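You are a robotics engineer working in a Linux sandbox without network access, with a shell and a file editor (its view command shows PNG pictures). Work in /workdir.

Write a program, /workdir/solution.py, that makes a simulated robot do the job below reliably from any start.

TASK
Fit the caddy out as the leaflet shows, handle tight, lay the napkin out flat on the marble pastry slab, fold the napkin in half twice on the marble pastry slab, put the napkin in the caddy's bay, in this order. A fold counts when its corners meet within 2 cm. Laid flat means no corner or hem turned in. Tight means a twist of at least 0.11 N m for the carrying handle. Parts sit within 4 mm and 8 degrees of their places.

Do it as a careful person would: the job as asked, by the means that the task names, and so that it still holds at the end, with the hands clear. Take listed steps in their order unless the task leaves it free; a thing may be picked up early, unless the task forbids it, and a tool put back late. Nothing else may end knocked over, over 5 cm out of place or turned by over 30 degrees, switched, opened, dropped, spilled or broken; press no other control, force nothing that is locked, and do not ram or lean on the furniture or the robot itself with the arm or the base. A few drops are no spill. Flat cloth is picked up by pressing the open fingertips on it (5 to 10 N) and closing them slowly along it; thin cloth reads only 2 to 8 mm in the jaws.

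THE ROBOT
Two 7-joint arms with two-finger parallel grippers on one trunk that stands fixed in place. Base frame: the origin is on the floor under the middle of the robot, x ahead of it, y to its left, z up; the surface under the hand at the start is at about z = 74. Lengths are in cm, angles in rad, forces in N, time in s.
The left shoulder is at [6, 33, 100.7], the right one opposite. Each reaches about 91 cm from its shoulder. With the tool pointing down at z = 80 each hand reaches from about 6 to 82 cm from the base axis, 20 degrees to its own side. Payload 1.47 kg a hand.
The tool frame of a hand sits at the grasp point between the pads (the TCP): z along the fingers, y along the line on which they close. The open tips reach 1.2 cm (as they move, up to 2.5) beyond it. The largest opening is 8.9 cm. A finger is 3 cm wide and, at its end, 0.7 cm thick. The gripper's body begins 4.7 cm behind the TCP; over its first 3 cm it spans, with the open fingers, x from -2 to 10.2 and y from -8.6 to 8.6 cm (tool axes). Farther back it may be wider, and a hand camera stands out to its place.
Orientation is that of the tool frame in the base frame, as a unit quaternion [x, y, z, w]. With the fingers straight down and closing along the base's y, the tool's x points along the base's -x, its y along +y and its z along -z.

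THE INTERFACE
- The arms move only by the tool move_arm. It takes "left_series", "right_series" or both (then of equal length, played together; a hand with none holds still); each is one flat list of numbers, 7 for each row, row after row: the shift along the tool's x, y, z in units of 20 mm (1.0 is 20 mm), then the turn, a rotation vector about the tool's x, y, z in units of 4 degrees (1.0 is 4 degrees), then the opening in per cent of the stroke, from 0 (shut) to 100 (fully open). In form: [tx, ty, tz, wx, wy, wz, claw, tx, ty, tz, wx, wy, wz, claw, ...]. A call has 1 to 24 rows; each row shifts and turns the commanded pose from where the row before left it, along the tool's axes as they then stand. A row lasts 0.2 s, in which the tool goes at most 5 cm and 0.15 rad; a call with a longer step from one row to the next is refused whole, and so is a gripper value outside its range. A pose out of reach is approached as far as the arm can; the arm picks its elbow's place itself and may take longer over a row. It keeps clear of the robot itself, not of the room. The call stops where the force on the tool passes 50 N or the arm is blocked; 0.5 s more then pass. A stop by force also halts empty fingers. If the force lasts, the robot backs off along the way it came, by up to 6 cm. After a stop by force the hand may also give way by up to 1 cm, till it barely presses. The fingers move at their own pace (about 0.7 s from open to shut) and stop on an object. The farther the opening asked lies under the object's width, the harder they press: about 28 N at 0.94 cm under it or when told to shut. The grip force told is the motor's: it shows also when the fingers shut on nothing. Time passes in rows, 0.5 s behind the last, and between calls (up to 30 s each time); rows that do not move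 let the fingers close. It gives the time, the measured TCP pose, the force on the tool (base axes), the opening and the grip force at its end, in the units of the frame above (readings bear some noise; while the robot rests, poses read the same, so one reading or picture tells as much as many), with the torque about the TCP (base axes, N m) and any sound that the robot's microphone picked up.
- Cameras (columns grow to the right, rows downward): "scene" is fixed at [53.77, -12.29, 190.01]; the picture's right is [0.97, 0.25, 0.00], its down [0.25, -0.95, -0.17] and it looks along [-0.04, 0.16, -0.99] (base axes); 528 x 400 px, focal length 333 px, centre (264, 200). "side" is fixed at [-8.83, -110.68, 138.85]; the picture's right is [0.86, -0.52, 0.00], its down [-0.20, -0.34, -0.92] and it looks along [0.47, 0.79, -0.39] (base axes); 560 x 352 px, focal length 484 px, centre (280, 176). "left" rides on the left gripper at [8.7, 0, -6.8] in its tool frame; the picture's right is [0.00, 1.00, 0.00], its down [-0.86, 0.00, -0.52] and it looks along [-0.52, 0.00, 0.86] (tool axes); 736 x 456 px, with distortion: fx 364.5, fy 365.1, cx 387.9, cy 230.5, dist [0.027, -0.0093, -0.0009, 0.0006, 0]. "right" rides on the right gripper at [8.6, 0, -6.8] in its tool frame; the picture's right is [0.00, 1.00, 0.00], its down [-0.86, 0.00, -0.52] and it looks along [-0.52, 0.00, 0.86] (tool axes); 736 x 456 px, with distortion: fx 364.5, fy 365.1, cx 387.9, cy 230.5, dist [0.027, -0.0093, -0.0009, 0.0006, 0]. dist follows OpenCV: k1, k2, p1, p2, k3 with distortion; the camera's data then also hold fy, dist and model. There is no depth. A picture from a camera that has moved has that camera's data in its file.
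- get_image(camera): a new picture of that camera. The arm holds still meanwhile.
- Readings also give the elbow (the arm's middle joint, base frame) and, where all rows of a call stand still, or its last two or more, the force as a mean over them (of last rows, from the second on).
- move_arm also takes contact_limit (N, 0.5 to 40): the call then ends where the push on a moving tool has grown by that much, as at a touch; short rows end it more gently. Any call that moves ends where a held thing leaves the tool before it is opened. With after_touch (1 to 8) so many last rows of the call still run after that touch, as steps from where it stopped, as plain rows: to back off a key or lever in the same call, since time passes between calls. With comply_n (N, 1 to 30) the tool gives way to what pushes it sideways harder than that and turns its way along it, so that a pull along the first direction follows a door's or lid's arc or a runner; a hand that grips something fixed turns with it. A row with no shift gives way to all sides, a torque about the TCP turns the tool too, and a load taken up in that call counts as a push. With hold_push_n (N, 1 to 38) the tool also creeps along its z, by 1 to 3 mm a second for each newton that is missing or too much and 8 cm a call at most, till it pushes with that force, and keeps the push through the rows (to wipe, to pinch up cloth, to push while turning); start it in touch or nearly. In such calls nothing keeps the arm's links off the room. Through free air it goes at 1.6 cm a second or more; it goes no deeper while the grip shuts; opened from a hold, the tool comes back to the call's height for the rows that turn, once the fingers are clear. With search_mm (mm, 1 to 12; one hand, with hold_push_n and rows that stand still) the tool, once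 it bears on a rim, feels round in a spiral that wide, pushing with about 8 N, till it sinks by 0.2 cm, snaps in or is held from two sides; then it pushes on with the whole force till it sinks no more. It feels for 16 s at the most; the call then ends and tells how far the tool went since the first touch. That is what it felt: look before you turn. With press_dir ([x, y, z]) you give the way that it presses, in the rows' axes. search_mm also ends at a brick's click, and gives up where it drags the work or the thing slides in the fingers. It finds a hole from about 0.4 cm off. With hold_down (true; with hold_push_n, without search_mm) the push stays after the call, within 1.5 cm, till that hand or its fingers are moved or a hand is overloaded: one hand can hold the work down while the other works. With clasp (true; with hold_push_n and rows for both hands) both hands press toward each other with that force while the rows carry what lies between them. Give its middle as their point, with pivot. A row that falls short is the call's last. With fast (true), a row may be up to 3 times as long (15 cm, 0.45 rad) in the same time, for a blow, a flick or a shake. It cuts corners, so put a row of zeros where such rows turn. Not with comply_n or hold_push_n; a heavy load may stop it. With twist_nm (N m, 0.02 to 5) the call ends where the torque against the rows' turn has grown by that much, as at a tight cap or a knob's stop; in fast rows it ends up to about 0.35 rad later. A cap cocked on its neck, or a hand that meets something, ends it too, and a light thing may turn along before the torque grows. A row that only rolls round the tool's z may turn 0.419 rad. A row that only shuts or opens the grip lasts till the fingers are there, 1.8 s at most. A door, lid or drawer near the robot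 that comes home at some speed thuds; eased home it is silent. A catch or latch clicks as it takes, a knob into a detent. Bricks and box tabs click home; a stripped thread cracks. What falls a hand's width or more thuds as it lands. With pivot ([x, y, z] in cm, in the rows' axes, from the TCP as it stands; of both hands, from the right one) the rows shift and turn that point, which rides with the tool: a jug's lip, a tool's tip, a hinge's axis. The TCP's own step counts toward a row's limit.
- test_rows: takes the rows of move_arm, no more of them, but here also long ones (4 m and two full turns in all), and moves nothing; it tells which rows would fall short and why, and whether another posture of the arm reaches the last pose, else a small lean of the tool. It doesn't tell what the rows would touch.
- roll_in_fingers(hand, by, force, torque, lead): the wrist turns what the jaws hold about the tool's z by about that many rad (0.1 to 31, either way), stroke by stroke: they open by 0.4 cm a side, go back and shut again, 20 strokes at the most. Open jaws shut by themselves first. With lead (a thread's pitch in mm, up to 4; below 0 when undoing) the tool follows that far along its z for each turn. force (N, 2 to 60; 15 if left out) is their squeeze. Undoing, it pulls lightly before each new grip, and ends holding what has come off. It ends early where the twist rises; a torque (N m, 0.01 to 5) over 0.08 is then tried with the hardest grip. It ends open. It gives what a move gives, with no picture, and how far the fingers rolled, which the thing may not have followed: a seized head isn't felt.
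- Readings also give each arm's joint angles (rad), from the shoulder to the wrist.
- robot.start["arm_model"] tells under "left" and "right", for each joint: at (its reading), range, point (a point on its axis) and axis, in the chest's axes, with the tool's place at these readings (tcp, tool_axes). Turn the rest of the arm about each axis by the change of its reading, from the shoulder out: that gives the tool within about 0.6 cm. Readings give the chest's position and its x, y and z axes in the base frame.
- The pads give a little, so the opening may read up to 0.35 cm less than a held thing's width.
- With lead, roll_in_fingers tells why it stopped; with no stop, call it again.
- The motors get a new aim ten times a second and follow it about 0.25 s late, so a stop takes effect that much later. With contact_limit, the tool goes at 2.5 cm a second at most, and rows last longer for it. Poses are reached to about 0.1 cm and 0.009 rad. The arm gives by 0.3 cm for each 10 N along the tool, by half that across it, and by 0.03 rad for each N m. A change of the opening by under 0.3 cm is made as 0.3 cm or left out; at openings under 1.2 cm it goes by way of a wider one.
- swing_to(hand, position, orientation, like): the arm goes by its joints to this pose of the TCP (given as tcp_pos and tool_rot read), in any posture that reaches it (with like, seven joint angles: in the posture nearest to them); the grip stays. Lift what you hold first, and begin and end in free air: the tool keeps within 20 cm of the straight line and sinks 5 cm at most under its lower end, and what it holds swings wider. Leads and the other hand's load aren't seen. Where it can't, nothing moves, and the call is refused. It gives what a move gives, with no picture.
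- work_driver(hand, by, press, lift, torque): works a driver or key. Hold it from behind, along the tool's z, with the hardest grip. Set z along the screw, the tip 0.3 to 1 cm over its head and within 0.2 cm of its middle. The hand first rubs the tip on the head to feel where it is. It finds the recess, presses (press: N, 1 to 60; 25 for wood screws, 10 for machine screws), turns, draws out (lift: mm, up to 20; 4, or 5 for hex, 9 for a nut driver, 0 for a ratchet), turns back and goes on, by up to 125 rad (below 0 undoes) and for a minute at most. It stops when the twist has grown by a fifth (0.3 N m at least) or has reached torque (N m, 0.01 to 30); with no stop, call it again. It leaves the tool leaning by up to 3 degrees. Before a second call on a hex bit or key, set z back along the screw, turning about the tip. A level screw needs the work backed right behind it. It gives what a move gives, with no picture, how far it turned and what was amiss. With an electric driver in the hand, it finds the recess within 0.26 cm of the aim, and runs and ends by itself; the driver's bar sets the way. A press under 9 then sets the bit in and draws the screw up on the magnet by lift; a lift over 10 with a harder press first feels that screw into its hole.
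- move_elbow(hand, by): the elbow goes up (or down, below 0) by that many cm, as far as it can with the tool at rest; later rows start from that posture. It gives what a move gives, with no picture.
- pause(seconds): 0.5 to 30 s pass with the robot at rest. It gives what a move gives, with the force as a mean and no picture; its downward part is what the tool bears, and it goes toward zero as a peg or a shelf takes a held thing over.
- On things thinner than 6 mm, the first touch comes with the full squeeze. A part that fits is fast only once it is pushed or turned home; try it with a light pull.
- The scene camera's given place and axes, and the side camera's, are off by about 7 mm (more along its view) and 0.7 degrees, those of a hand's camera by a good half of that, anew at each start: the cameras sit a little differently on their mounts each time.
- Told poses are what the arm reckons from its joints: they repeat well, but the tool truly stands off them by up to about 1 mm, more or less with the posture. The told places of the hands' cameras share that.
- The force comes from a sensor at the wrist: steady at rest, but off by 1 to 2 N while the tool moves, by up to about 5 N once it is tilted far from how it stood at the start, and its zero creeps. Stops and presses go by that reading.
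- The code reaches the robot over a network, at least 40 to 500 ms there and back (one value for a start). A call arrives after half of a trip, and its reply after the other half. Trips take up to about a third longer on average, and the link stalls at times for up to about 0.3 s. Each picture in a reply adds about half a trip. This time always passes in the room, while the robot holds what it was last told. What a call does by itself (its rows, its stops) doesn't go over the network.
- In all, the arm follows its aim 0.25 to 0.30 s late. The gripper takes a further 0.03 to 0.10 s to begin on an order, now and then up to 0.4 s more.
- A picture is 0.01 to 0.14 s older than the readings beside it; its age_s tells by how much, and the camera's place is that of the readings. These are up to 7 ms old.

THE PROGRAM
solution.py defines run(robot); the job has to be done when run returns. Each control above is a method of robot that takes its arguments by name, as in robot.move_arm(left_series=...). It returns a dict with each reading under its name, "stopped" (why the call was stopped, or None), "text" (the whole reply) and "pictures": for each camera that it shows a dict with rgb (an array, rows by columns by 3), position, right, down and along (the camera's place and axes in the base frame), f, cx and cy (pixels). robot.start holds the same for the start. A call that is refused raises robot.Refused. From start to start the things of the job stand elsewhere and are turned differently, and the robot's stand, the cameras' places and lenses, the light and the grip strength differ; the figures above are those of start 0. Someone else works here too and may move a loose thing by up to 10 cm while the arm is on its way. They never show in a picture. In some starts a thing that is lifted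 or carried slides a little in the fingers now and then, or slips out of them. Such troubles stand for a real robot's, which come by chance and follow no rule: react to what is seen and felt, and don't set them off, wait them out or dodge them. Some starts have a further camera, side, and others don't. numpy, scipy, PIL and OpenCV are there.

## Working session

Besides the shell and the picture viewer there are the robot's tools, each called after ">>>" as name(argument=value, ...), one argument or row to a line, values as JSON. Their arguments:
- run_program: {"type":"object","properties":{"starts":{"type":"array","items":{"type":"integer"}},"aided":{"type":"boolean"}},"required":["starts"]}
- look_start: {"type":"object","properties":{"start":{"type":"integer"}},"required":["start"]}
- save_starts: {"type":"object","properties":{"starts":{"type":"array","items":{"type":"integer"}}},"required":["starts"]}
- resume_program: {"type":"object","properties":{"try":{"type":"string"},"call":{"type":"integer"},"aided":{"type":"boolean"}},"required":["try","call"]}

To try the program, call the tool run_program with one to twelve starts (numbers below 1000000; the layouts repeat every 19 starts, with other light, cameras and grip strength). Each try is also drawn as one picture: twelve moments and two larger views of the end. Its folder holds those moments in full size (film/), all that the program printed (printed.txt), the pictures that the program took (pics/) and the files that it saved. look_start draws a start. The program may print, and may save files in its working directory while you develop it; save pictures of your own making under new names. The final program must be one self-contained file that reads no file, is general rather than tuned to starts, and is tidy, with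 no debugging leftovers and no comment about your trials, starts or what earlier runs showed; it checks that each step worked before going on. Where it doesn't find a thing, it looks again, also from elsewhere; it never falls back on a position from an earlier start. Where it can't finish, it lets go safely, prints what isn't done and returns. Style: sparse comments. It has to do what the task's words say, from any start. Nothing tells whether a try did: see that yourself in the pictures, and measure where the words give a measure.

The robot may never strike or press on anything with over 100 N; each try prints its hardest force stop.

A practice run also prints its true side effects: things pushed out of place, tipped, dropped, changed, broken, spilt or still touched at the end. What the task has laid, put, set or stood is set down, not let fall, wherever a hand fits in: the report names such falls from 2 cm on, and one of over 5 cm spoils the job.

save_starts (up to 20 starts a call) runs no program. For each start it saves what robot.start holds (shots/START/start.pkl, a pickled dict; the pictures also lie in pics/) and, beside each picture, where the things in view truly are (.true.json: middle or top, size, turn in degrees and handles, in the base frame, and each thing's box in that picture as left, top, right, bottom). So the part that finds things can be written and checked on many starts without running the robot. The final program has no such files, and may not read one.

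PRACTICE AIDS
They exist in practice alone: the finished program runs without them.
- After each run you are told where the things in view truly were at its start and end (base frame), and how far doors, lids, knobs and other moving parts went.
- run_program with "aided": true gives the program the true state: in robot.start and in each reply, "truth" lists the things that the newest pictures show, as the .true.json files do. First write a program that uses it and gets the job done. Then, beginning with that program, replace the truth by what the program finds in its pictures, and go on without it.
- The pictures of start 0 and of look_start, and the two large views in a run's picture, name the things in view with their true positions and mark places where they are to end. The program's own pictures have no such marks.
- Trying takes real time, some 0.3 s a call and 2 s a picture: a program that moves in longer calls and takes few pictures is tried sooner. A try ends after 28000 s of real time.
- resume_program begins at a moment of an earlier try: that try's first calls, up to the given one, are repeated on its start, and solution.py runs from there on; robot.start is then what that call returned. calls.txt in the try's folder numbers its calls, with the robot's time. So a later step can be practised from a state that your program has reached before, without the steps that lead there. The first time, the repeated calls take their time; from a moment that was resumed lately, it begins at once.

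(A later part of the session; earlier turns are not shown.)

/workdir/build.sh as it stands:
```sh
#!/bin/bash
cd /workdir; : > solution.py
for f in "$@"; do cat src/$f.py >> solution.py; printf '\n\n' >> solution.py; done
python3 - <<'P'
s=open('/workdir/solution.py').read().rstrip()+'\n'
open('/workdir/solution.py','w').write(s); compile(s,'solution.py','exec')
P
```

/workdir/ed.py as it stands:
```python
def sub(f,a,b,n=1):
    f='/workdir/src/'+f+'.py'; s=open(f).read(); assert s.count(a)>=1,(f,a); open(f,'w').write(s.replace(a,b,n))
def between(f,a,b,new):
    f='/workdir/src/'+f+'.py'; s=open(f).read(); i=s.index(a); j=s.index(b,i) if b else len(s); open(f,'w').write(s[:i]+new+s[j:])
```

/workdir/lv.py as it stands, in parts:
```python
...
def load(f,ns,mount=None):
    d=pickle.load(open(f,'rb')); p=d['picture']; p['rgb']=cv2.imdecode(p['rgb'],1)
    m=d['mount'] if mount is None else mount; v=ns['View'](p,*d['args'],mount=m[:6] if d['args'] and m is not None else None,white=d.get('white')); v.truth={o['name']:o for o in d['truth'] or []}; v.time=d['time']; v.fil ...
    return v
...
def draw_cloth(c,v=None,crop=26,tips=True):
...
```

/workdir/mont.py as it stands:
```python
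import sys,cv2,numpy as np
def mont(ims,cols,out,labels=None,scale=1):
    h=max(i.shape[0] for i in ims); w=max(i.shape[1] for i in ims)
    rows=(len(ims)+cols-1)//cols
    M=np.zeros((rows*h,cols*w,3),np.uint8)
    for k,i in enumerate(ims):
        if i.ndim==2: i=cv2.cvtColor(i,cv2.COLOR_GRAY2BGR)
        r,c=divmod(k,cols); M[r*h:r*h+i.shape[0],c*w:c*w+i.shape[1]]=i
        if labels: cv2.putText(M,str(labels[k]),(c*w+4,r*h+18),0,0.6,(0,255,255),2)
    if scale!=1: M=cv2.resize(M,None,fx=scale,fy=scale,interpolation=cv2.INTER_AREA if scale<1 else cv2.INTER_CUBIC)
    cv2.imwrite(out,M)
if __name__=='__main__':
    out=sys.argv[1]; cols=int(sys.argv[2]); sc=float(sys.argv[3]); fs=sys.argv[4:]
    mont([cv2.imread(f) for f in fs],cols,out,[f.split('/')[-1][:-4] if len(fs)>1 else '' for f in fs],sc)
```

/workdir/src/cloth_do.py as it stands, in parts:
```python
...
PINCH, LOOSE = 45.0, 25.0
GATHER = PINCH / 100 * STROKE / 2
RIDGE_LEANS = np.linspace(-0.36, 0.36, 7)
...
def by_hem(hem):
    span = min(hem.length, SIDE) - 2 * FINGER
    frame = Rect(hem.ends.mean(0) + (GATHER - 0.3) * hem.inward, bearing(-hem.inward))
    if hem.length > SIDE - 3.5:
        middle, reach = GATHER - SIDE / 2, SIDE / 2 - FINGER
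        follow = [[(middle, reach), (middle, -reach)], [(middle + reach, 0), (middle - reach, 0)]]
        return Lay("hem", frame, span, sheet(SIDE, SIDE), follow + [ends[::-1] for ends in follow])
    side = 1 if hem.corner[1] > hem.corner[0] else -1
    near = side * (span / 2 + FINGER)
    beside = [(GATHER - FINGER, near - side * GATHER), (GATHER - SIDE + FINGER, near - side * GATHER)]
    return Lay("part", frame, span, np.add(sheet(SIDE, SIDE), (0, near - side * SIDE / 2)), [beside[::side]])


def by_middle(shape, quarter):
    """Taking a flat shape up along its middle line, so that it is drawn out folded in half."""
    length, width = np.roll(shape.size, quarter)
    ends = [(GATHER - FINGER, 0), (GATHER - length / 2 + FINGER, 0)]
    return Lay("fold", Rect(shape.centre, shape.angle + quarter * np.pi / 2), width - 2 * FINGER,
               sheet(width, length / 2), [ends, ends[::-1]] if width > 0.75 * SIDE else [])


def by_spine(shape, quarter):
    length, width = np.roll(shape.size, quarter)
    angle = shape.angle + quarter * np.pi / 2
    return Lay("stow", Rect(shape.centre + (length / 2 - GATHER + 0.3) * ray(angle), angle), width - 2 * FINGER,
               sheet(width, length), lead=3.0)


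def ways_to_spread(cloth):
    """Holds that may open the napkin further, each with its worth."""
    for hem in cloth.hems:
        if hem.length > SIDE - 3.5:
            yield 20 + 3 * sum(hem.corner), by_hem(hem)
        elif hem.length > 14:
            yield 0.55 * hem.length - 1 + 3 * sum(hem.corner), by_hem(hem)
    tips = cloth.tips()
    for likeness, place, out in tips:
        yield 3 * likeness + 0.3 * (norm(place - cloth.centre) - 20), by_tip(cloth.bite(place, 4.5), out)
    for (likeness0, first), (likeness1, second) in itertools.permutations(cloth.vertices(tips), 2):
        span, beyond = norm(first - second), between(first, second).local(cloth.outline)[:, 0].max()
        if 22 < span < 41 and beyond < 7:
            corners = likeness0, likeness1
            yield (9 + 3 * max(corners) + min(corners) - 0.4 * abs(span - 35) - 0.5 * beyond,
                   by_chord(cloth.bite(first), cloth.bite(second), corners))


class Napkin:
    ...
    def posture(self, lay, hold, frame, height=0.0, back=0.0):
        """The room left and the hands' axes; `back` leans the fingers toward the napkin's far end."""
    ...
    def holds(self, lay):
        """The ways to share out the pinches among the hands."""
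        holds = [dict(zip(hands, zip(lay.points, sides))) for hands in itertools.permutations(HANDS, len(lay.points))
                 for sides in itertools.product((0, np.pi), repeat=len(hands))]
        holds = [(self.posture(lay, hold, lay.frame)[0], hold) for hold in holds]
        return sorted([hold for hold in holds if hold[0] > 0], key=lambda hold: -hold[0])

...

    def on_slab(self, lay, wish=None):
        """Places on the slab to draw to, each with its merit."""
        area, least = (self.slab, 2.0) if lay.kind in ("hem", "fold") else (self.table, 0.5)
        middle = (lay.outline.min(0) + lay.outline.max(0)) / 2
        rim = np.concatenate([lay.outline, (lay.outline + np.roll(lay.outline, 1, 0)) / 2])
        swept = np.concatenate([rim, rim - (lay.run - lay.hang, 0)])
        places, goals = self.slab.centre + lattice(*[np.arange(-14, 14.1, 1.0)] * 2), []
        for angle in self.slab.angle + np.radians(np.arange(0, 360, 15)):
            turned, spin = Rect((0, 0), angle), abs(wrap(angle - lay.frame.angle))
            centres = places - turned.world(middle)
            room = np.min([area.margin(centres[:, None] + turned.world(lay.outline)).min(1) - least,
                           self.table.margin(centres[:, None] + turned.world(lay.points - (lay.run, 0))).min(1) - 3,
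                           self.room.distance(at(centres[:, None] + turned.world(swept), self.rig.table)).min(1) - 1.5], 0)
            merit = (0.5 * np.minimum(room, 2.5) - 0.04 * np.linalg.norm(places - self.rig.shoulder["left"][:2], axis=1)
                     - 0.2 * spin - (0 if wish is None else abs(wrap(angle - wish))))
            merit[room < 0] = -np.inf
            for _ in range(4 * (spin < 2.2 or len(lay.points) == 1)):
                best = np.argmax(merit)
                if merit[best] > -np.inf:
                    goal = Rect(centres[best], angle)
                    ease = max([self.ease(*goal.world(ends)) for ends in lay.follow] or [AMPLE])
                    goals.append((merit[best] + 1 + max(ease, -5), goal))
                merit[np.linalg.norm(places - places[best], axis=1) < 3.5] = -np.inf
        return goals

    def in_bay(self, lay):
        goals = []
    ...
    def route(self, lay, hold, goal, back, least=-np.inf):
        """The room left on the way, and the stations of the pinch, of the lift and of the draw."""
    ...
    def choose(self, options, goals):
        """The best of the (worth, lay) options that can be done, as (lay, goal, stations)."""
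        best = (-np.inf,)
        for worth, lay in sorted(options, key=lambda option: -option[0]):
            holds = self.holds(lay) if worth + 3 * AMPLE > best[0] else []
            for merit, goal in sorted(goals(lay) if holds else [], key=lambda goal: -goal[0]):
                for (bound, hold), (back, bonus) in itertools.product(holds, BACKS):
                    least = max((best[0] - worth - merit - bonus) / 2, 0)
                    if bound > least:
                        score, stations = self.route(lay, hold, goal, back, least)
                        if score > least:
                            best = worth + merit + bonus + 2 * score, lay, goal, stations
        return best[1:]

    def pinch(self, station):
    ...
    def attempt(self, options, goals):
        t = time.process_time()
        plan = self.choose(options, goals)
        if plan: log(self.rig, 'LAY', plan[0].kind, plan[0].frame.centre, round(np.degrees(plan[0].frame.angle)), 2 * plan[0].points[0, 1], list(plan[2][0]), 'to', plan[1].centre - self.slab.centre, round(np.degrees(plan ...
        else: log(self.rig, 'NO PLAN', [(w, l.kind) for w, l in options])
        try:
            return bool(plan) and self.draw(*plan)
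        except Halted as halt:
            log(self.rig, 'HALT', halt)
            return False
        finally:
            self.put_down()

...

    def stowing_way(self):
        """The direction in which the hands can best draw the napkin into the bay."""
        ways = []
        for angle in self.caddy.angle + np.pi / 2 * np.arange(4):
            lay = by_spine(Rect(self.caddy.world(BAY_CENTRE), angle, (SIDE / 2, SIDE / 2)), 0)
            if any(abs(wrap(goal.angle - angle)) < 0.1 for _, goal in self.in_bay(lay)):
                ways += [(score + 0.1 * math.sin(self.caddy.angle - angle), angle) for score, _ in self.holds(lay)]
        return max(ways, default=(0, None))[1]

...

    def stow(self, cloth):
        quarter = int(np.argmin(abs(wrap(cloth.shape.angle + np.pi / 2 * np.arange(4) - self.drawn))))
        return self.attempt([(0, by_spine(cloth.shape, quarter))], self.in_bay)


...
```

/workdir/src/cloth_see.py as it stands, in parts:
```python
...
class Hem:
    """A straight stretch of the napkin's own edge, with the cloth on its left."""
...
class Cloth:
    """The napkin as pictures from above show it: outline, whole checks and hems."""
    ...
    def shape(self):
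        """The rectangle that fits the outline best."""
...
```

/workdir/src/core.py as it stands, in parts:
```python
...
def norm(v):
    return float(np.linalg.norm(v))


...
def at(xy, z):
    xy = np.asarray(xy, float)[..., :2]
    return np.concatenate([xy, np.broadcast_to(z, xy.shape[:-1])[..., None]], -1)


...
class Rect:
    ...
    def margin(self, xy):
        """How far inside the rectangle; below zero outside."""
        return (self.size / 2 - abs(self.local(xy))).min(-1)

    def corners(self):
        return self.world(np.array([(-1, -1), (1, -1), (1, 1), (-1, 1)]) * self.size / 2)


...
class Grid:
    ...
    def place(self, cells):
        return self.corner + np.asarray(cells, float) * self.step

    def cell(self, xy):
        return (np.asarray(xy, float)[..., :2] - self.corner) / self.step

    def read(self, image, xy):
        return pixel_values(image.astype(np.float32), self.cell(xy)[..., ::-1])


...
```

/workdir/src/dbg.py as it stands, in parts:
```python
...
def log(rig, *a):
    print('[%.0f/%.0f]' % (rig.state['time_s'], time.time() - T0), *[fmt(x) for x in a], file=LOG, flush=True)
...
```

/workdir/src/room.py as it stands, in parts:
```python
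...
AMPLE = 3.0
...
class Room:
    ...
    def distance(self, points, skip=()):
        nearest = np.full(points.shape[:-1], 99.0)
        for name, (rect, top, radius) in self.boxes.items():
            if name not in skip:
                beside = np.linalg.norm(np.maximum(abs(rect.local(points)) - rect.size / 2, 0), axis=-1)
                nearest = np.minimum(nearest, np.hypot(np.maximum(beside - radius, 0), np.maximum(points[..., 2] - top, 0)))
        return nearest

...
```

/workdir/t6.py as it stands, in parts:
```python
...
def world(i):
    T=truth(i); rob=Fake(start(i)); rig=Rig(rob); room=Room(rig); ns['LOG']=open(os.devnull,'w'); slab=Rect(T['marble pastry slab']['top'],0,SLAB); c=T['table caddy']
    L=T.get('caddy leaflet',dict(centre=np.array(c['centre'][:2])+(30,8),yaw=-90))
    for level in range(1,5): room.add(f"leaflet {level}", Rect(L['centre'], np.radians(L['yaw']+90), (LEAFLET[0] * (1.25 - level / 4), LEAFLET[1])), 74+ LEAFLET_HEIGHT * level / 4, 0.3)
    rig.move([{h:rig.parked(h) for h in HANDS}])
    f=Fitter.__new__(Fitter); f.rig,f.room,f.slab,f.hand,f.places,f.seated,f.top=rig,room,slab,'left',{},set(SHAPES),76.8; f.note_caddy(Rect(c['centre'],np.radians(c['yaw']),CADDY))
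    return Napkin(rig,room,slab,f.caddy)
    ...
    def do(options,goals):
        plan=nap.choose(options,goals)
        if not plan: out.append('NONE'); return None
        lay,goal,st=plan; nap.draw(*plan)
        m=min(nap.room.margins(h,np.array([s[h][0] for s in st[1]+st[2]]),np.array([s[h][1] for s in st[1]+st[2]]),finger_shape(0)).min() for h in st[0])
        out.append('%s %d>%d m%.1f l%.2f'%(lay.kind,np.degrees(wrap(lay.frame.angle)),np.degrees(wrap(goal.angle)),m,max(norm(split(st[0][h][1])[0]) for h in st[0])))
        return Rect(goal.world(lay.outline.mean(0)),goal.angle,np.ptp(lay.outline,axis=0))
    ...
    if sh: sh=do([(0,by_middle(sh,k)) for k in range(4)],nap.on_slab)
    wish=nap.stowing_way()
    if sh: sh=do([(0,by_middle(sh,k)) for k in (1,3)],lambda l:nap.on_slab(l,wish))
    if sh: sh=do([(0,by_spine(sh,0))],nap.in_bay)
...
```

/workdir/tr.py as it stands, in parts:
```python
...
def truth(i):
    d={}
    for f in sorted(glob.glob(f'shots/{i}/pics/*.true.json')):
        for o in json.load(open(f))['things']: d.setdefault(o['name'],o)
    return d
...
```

```bash
cd /workdir && sed -i 's/2 \* FINGER/2 * INSET/g; s/SIDE \/ 2 - FINGER/SIDE \/ 2 - INSET/; s/span \/ 2 + FINGER/span \/ 2 + INSET/; s/GATHER - FINGER/GATHER - INSET/g; s/SIDE + FINGER/SIDE + INSET/; s/length \/ 2 + FINGER/length \/ 2 + INSET/' src/cloth_do.py && sed -i 's/^GATHER = PINCH \/ 100 \* STROKE \/ 2/GATHER, INSET = PINCH \/ 100 * STROKE \/ 2, FINGER + 0.5/' src/cloth_do.py && grep -n "FINGER\|INSET" src/cloth_do.py && ./build.sh core survey room parts_see parts_do cloth_see cloth_do dbg exp7 && python t6.py 0 9 15 16 && cat > c9.py <<'EOF'
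from t6 import *
import lv,re,cv2
from mont import mont
ims=[];lab=[]
for s,i in [(s,i) for s in (0,2,3,9) for i in range(5)]+[(10,2),(11,2),(13,2),(13,3)]:
    txt=open(f'runs/007_start{s}/log.txt').read(); k=int(re.findall(r'LOOK (\d+)',txt)[i])
    nap=world(s); v=lv.load(f'runs/007_start{s}/view_{k:03d}_right.pkl',ns)
    c=Cloth([v],v.truth['napkin']['centre'],74.2,nap.slab); t=time.time()
    ops=list(ways_to_spread(c)); plan=nap.choose(ops,nap.on_slab)
    P=lambda xy:tuple(int(round(t)) for t in c.grid.cell(xy)[::-1])
    if plan:
        lay,goal,st=plan
        for p in lay.frame.world(lay.points): cv2.circle(c.rgb,P(p),8,(0,255,255),2)
        cv2.polylines(c.rgb,[np.array([P(p) for p in goal.world(lay.outline)])],True,(255,128,0),2)
        for p in goal.world(lay.points): cv2.circle(c.rgb,P(p),8,(255,128,0),2)
    ims.append(cv2.resize(lv.draw_cloth(c,v,crop=32,tips=False),None,fx=0.58,fy=0.58,interpolation=cv2.INTER_AREA)); lab.append(f'{s} {plan and lay.kind} {time.time()-t:.0f}s')
    print(s,i,[(round(w,1),l.kind) for w,l in sorted(ops,key=lambda o:-o[0])][:6])
mont(ims,6,'/tmp/a.png',lab)
EOF
python c9.py
```

```text
4:GATHER, INSET = PINCH / 100 * STROKE / 2, FINGER + 0.5
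51:    span = min(hem.length, SIDE) - 2 * INSET
54:        middle, reach = GATHER - SIDE / 2, SIDE / 2 - INSET
58:    near = side * (span / 2 + INSET)
59:    beside = [(GATHER - INSET, near - side * GATHER), (GATHER - SIDE + INSET, near - side * GATHER)]
66:    ends = [(GATHER - INSET, 0), (GATHER - length / 2 + INSET, 0)]
67:    return Lay("fold", Rect(shape.centre, shape.angle + quarter * np.pi / 2), width - 2 * INSET,
74:    return Lay("stow", Rect(shape.centre + (length / 2 - GATHER + 0.3) * ray(angle), angle), width - 2 * INSET,
0 caddy -173 wish -173 hem -174>-180 m4.4 l0.00 | fold -90>-104 m6.8 l0.36 | fold 165>-180 m2.7 l0.12 | stow -180>-173 m2.2 l0.24 cpu4.6
9 caddy 0 wish -180 hem -174>-90 m0.2 l0.12 | fold -90>-104 m3.4 l0.36 | fold 165>-180 m4.1 l0.24 | stow -180>-180 m2.0 l0.24 cpu3.5
15 caddy 94 wish 4 hem -174>-180 m3.2 l0.12 | fold -180>-104 m4.3 l0.00 | fold -14>0 m4.0 l0.12 | stow 0>4 m1.9 l0.24 cpu4.2
16 caddy -81 wish -81 hem -174>-165 m5.8 l0.00 | fold -165>-135 m7.8 l0.00 | fold -45>-29 m3.3 l0.12 | NONE cpu4.8
0 0 [(7.5, 'part'), (np.float64(2.1), 'chord'), (np.float64(1.5), 'chord'), (np.float64(-1.8), 'tip'), (np.float64(-2.1), 'tip'), (np.float64(-2.3), 'tip')]
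0 1 [(np.float64(8.7), 'chord'), (np.float64(8.0), 'chord'), (np.float64(7.3), 'chord'), (np.float64(7.0), 'chord'), (np.float64(6.3), 'chord'), (np.float64(5.4), 'chord')]
0 2 [(np.float64(8.6), 'chord'), (np.float64(7.6), 'chord'), (np.float64(6.4), 'chord'), (np.float64(6.0), 'chord'), (np.float64(5.8), 'chord'), (np.float64(5.7), 'chord')]
0 3 [(np.float64(8.3), 'chord'), (8.2, 'part'), (np.float64(8.2), 'chord'), (np.float64(6.9), 'chord'), (np.float64(6.2), 'chord'), (np.float64(5.9), 'chord')]
0 4 [(np.float64(9.8), 'chord'), (np.float64(8.8), 'chord'), (np.float64(7.5), 'chord'), (np.float64(6.8), 'chord'), (np.float64(5.1), 'chord'), (np.float64(4.7), 'chord')]
2 0 [(np.float64(-1.0), 'tip'), (np.float64(-2.5), 'tip'), (np.float64(-2.6), 'tip'), (np.float64(-3.0), 'tip'), (np.float64(-3.2), 'tip')]
2 1 [(np.float64(7.9), 'chord'), (np.float64(7.6), 'chord'), (np.float64(6.0), 'chord'), (np.float64(5.4), 'chord'), (np.float64(3.4), 'chord'), (np.float64(2.3), 'chord')]
2 2 [(np.float64(8.7), 'chord'), (7.7, 'part'), (np.float64(7.5), 'chord'), (np.float64(7.4), 'chord'), (np.float64(6.9), 'chord'), (np.float64(4.1), 'chord')]
2 3 [(np.float64(8.6), 'chord'), (np.float64(8.1), 'chord'), (np.float64(8.0), 'chord'), (np.float64(-1.1), 'tip'), (np.float64(-1.1), 'tip'), (np.float64(-1.5), 'tip')]
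2 4 [(np.float64(6.0), 'chord'), (np.float64(5.6), 'chord'), (np.float64(4.0), 'chord'), (np.float64(-1.8), 'tip'), (np.float64(-1.9), 'tip'), (np.float64(-3.1), 'tip')]
3 0 [(np.float64(2.1), 'chord'), (np.float64(-2.3), 'tip'), (np.float64(-2.6), 'tip'), (np.float64(-3.3), 'tip'), (np.float64(-3.3), 'tip'), (np.float64(-5.2), 'tip')]
3 1 [(10.8, 'part'), (np.float64(5.7), 'chord'), (np.float64(-1.4), 'tip'), (np.float64(-2.4), 'tip'), (np.float64(-3.1), 'tip'), (np.float64(-3.4), 'tip')]
3 2 [(np.float64(7.0), 'chord'), (np.float64(6.6), 'chord'), (np.float64(5.3), 'chord'), (np.float64(5.1), 'chord'), (np.float64(5.1), 'chord'), (np.float64(3.6), 'chord')]
3 3 [(9.5, 'part'), (8.2, 'part'), (np.float64(7.2), 'chord'), (np.float64(6.7), 'chord'), (np.float64(5.7), 'chord'), (np.float64(4.7), 'chord')]
3 4 [(np.float64(7.4), 'chord'), (7.3, 'part'), (np.float64(6.5), 'chord'), (np.float64(5.9), 'chord'), (np.float64(5.6), 'chord'), (np.float64(5.5), 'chord')]
9 0 [(np.float64(2.4), 'chord'), (np.float64(1.4), 'chord'), (np.float64(1.2), 'chord'), (np.float64(-2.2), 'tip'), (np.float64(-2.5), 'tip'), (np.float64(-2.7), 'tip')]
9 1 [(11.5, 'part'), (np.float64(8.9), 'chord'), (np.float64(7.5), 'chord'), (np.float64(6.8), 'chord'), (np.float64(0.5), 'tip'), (np.float64(-0.0), 'tip')]
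9 2 [(np.float64(9.1), 'chord'), (np.float64(8.0), 'chord'), (np.float64(7.7), 'chord'), (np.float64(6.8), 'chord'), (np.float64(6.4), 'chord'), (np.float64(5.3), 'chord')]
9 3 [(np.float64(9.5), 'chord'), (np.float64(8.2), 'chord'), (np.float64(7.9), 'chord'), (np.float64(5.7), 'chord'), (np.float64(3.8), 'chord'), (np.float64(3.3), 'chord')]
9 4 [(np.float64(10.1), 'chord'), (9.9, 'part'), (np.float64(8.6), 'chord'), (np.float64(7.7), 'chord'), (np.float64(6.9), 'chord'), (np.float64(6.9), 'chord')]
10 2 [(11.3, 'part'), (np.float64(8.7), 'chord'), (np.float64(8.1), 'chord'), (np.float64(7.0), 'chord'), (np.float64(6.3), 'chord'), (np.float64(2.1), 'tip')]
11 2 [(11.4, 'part'), (10.2, 'part'), (np.float64(9.2), 'chord'), (np.float64(7.9), 'chord'), (np.float64(7.7), 'chord'), (np.float64(7.2), 'chord')]
13 2 [(np.float64(10.1), 'chord'), (9.9, 'part'), (8.5, 'part'), (np.float64(6.6), 'chord'), (np.float64(0.3), 'tip'), (np.float64(-0.2), 'tip')]
13 3 [(16.5, 'part'), (15.1, 'part'), (13.3, 'part'), (np.float64(8.8), 'chord'), (np.float64(6.7), 'chord'), (np.float64(6.7), 'chord')]
```

View /tmp/a.png

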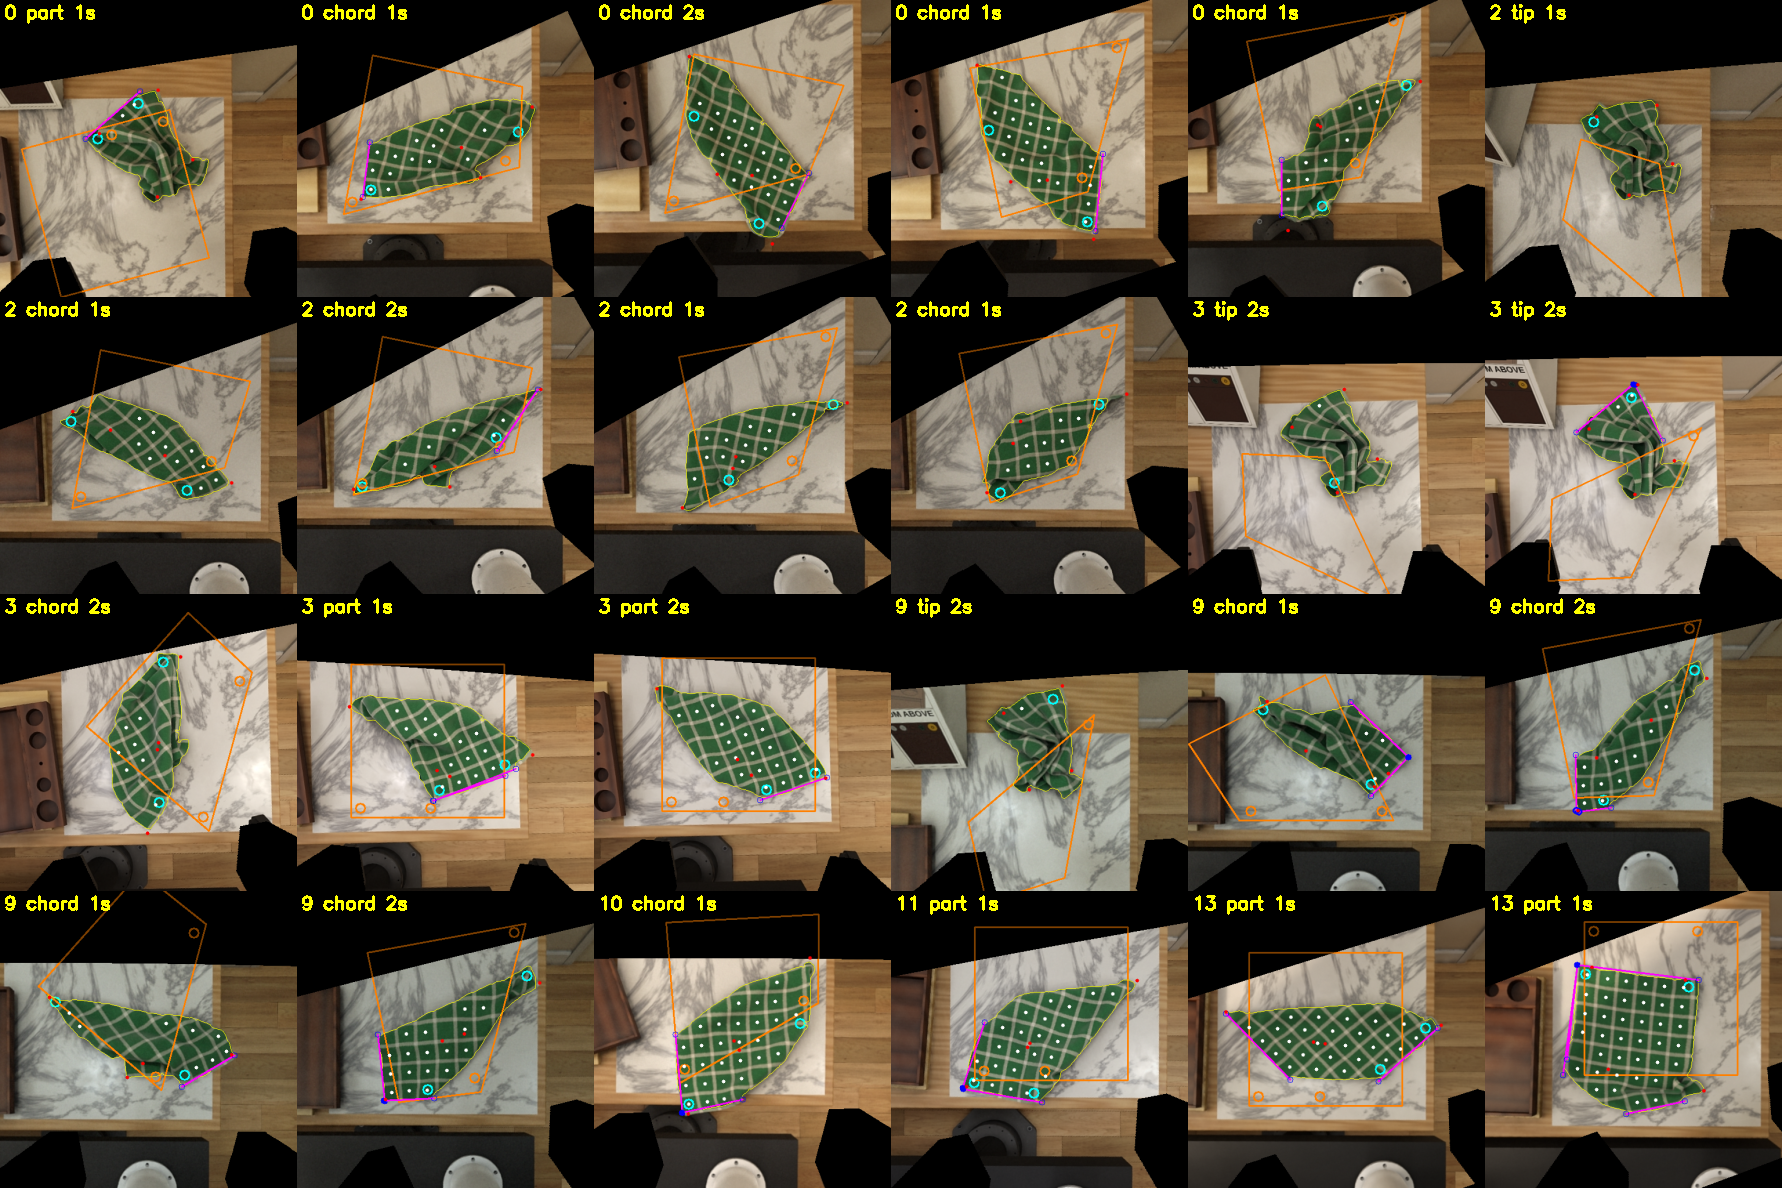

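```bash
cd /workdir && cat > /tmp/e.py <<'EOF'
import sys; sys.path.insert(0,'/workdir')
from ed import *
sub('cloth_do','def on_slab(self, lay, wish=None):','def on_slab(self, lay, prospect=None):')
between('cloth_do','            room = np.min([area','        return goals\n\n    def in_bay','''            swept = at(centres[:, None] + turned.world(passed), self.rig.table)
            room = np.min([area.margin(centres[:, None] + turned.world(lay.outline)).min(1) - least,
                           self.table.margin(centres[:, None] + turned.world(lay.points - (lay.run, 0))).min(1) - 3,
                           np.minimum(self.room.distance(swept), -self.caddy.margin(swept)).min(1) - 1.5], 0)
            merit = (0.5 * np.minimum(room, 2.5) - 0.2 * spin
                     - 0.04 * np.linalg.norm(places - self.rig.shoulder["left"][:2], axis=1))
            merit[room < 0], ease = -np.inf, None
            for _ in range(4 * (spin < 2.2 or len(lay.points) == 1)):
                best = np.argmax(merit)
                if merit[best] > -np.inf:
                    goal = Rect(centres[best], angle)
                    if prospect is None:
                        ease = max([self.ease(*goal.world(ends)) for ends in lay.follow] or [AMPLE])
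                    elif ease is None:
                        ease = prospect(Rect(places[best], angle, np.ptp(lay.outline, axis=0)))
                    goals.append((merit[best] + 1 + max(ease, -5), goal))
                merit[np.linalg.norm(places - places[best], axis=1) < 3.5] = -np.inf
''')
sub('cloth_do','''        rim = np.concatenate([lay.outline, (lay.outline + np.roll(lay.outline, 1, 0)) / 2])
        swept = np.concatenate([rim, rim - (lay.run - lay.hang, 0)])''','''        rim = np.concatenate(np.linspace(lay.outline, np.roll(lay.outline, 1, 0), 4, False))
        passed = np.concatenate([rim, rim - (lay.run - lay.hang, 0)])''')
sub('cloth_do','as (lay, goal, stations)','as (merit, lay, goal, stations)')
sub('cloth_do','        return best[1:]\n','        return best\n')
sub('cloth_do','plan = self.choose(options, goals)','plan = self.choose(options, goals)[1:]')
between('cloth_do','    def stowing_way','    def stow(self','''    def stowing(self, shape):
        """How well the folded napkin could be stowed from this place."""
        return 0.5 * self.choose([(0, by_spine(shape, 0))], self.in_bay)[0]

    def fold(self, cloth, second):
        long_way = int(np.argmax(cloth.shape.size))
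        options = [(0, by_middle(cloth.shape, quarter)) for quarter in range(4) if not second or quarter % 2 == long_way]
        return self.attempt(options, lambda lay: self.on_slab(lay, self.stowing if second else None))

''')
sub('cloth_do','yield 3 * likeness + 0.3','yield 5 * likeness + 0.3')
EOF
python /tmp/e.py; sed -i 's/plan=nap.choose(options,goals)/plan=nap.choose(options,goals)[1:]/; s/wish=nap.stowing_way()/wish=None/; s/nap.on_slab(l,wish)/nap.on_slab(l,nap.stowing)/' t6.py; sed -i 's/nap.choose(ops,nap.on_slab)/nap.choose(ops,nap.on_slab)[1:]/' c9.py; ./build.sh core survey room parts_see parts_do cloth_see cloth_do dbg exp7 && python t6.py 0 1 2 9 12 14 15 16 18
```

```text
0 caddy -173 wish None hem -174>-180 m5.3 l0.00 | fold -90>-90 m4.4 l0.36 | fold -180>-180 m3.0 l0.12 | stow -180>-173 m2.2 l0.36 cpu10.3
1 caddy 100 wish None hem 5>0 m3.8 l0.12 | fold 90>90 m3.4 l0.36 | fold 0>0 m4.0 l0.12 | stow 0>-80 m2.2 l0.36 cpu8.7
2 caddy -87 wish None hem -174>-180 m5.1 l0.00 | fold -90>-104 m3.0 l0.36 | fold 165>165 m5.0 l0.12 | stow 165>-176 m3.2 l0.12 cpu11.2
9 caddy 0 wish None NONE cpu0.4
12 caddy -80 wish None hem -174>-180 m5.1 l0.00 | fold 90>90 m4.4 l0.00 | fold -180>-180 m5.1 l0.12 | stow -180>-170 m3.2 l0.12 cpu11.3
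14 caddy 13 wish None hem -174>-180 m2.1 l0.36 | fold -90>-90 m4.5 l0.00 | fold -180>-180 m4.8 l0.12 | stow -180>-167 m2.0 l0.24 cpu8.9
15 caddy 94 wish None hem -174>-180 m3.2 l0.12 | fold -180>-104 m4.3 l0.00 | fold -14>0 m4.0 l0.12 | stow 0>4 m1.9 l0.24 cpu8.4
16 caddy -81 wish None hem -174>-180 m7.0 l0.00 | fold -180>-135 m7.8 l0.00 | fold 134>165 m3.8 l0.12 | stow 165>-171 m3.2 l0.12 cpu10.0
18 caddy -90 wish None hem -174>-180 m3.7 l0.00 | fold 90>75 m5.8 l0.36 | fold 165>-180 m5.2 l0.12 | stow -180>-180 m3.2 l0.12 cpu11.0
```

```bash
cd /workdir && cat > /tmp/d.py <<'EOF'
import sys; sys.path.insert(0,'/workdir')
from t6 import *
nap=world(9); slab=nap.slab
c=slab.centre+(-3,3); q=Rect(c,0.1,(33,33)).corners(); hs=[Hem(a,b) for a,b in zip(q,np.roll(q,-1,0))]
for h in hs:
    lay=by_hem(h); holds=nap.holds(lay); goals=nap.on_slab(lay)
    print(np.degrees(lay.frame.angle),[(round(s,1),list(h)) for s,h in holds],len(goals))
    for m,g in sorted(goals,key=lambda g:-g[0])[:12]:
        for s,hold in holds[:1]:
            st=Rect(g.world((-lay.run,0)),g.angle)
            print('  ',round(m,1),g.centre.round(),round(np.degrees(g.angle)),round(nap.posture(lay,hold,g)[0],1),round(nap.posture(lay,hold,st,lay.top)[0],1),round(nap.route(lay,hold,g,0)[0],1))
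EOF
python /tmp/d.py
```

```text
-84.27042204869177 [] 0
5.729577951308227 [] 0
95.72957795130824 [] 0
-174.27042204869178 [(2.0, ['right', 'left']), (2.0, ['right', 'left']), (0.4, ['right', 'left']), (0.4, ['right', 'left'])] 0
```

```bash
cd /workdir && cat > /tmp/e.py <<'EOF'
import sys; sys.path.insert(0,'/workdir')
from ed import *
sub('cloth_do','(self.slab, 2.0) if lay.kind in ("hem", "fold") else (self.table, 0.5)','(self.slab, 1.2) if lay.kind in ("hem", "fold") else (self.table, 0.0)')
sub('cloth_do','(lay.run, 0))).min(1) - 3,','(lay.run, 0))).min(1) - 2,')
sub('cloth_do','''np.minimum(self.room.distance(swept), -self.caddy.margin(swept)).min(1) - 1.5], 0)
            merit = (0.5 * np.minimum(room, 2.5) - 0.2 * spin''','''self.room.distance(swept).min(1) - 0.1, -self.caddy.margin(swept).max(1) - 1.5], 0)
            merit = (1.2 * np.sqrt(np.clip(room, 0, 3.5)) - 0.2 * spin''')
sub('cloth_do','merit[best] + 1 + max(ease, -5)','merit[best] + max(ease, -5)')
EOF
python /tmp/e.py; ./build.sh core survey room parts_see parts_do cloth_see cloth_do dbg exp7 && python t6.py 9 10 16 14
```

```text
9 caddy 0 wish None NONE cpu0.5
10 caddy 20 wish None hem -174>-180 m3.4 l0.24 | fold 90>90 m3.5 l0.36 | fold -180>-180 m5.7 l0.24 | stow -180>-160 m2.0 l0.24 cpu9.1
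16 caddy -81 wish None hem -174>-180 m7.0 l0.00 | fold -90>-104 m3.5 l0.36 | fold 165>165 m5.2 l0.12 | stow 165>-171 m3.2 l0.12 cpu9.5
14 caddy 13 wish None hem -174>-180 m2.2 l0.36 | fold 90>75 m5.1 l0.24 | fold 165>165 m5.0 l0.12 | stow 165>-167 m2.0 l0.24 cpu9.7
```

```bash
cd /workdir && sed -i 's/rim - (lay.run - lay.hang, 0)\]/rim - (lay.run - lay.hang - 2.5, 0)]/' src/cloth_do.py && ./build.sh core survey room parts_see parts_do cloth_see cloth_do dbg exp7 && python t6.py 9 2
```

```text
9 caddy 0 wish None hem -174>-180 m3.1 l0.12 | fold -90>-104 m3.3 l0.36 | fold 165>165 m5.0 l0.12 | stow 165>-180 m2.0 l0.24 cpu8.5
2 caddy -87 wish None hem -174>-180 m4.9 l0.00 | fold -90>-90 m4.0 l0.24 | fold -180>-180 m4.8 l0.12 | stow -180>-176 m3.2 l0.12 cpu11.8
```

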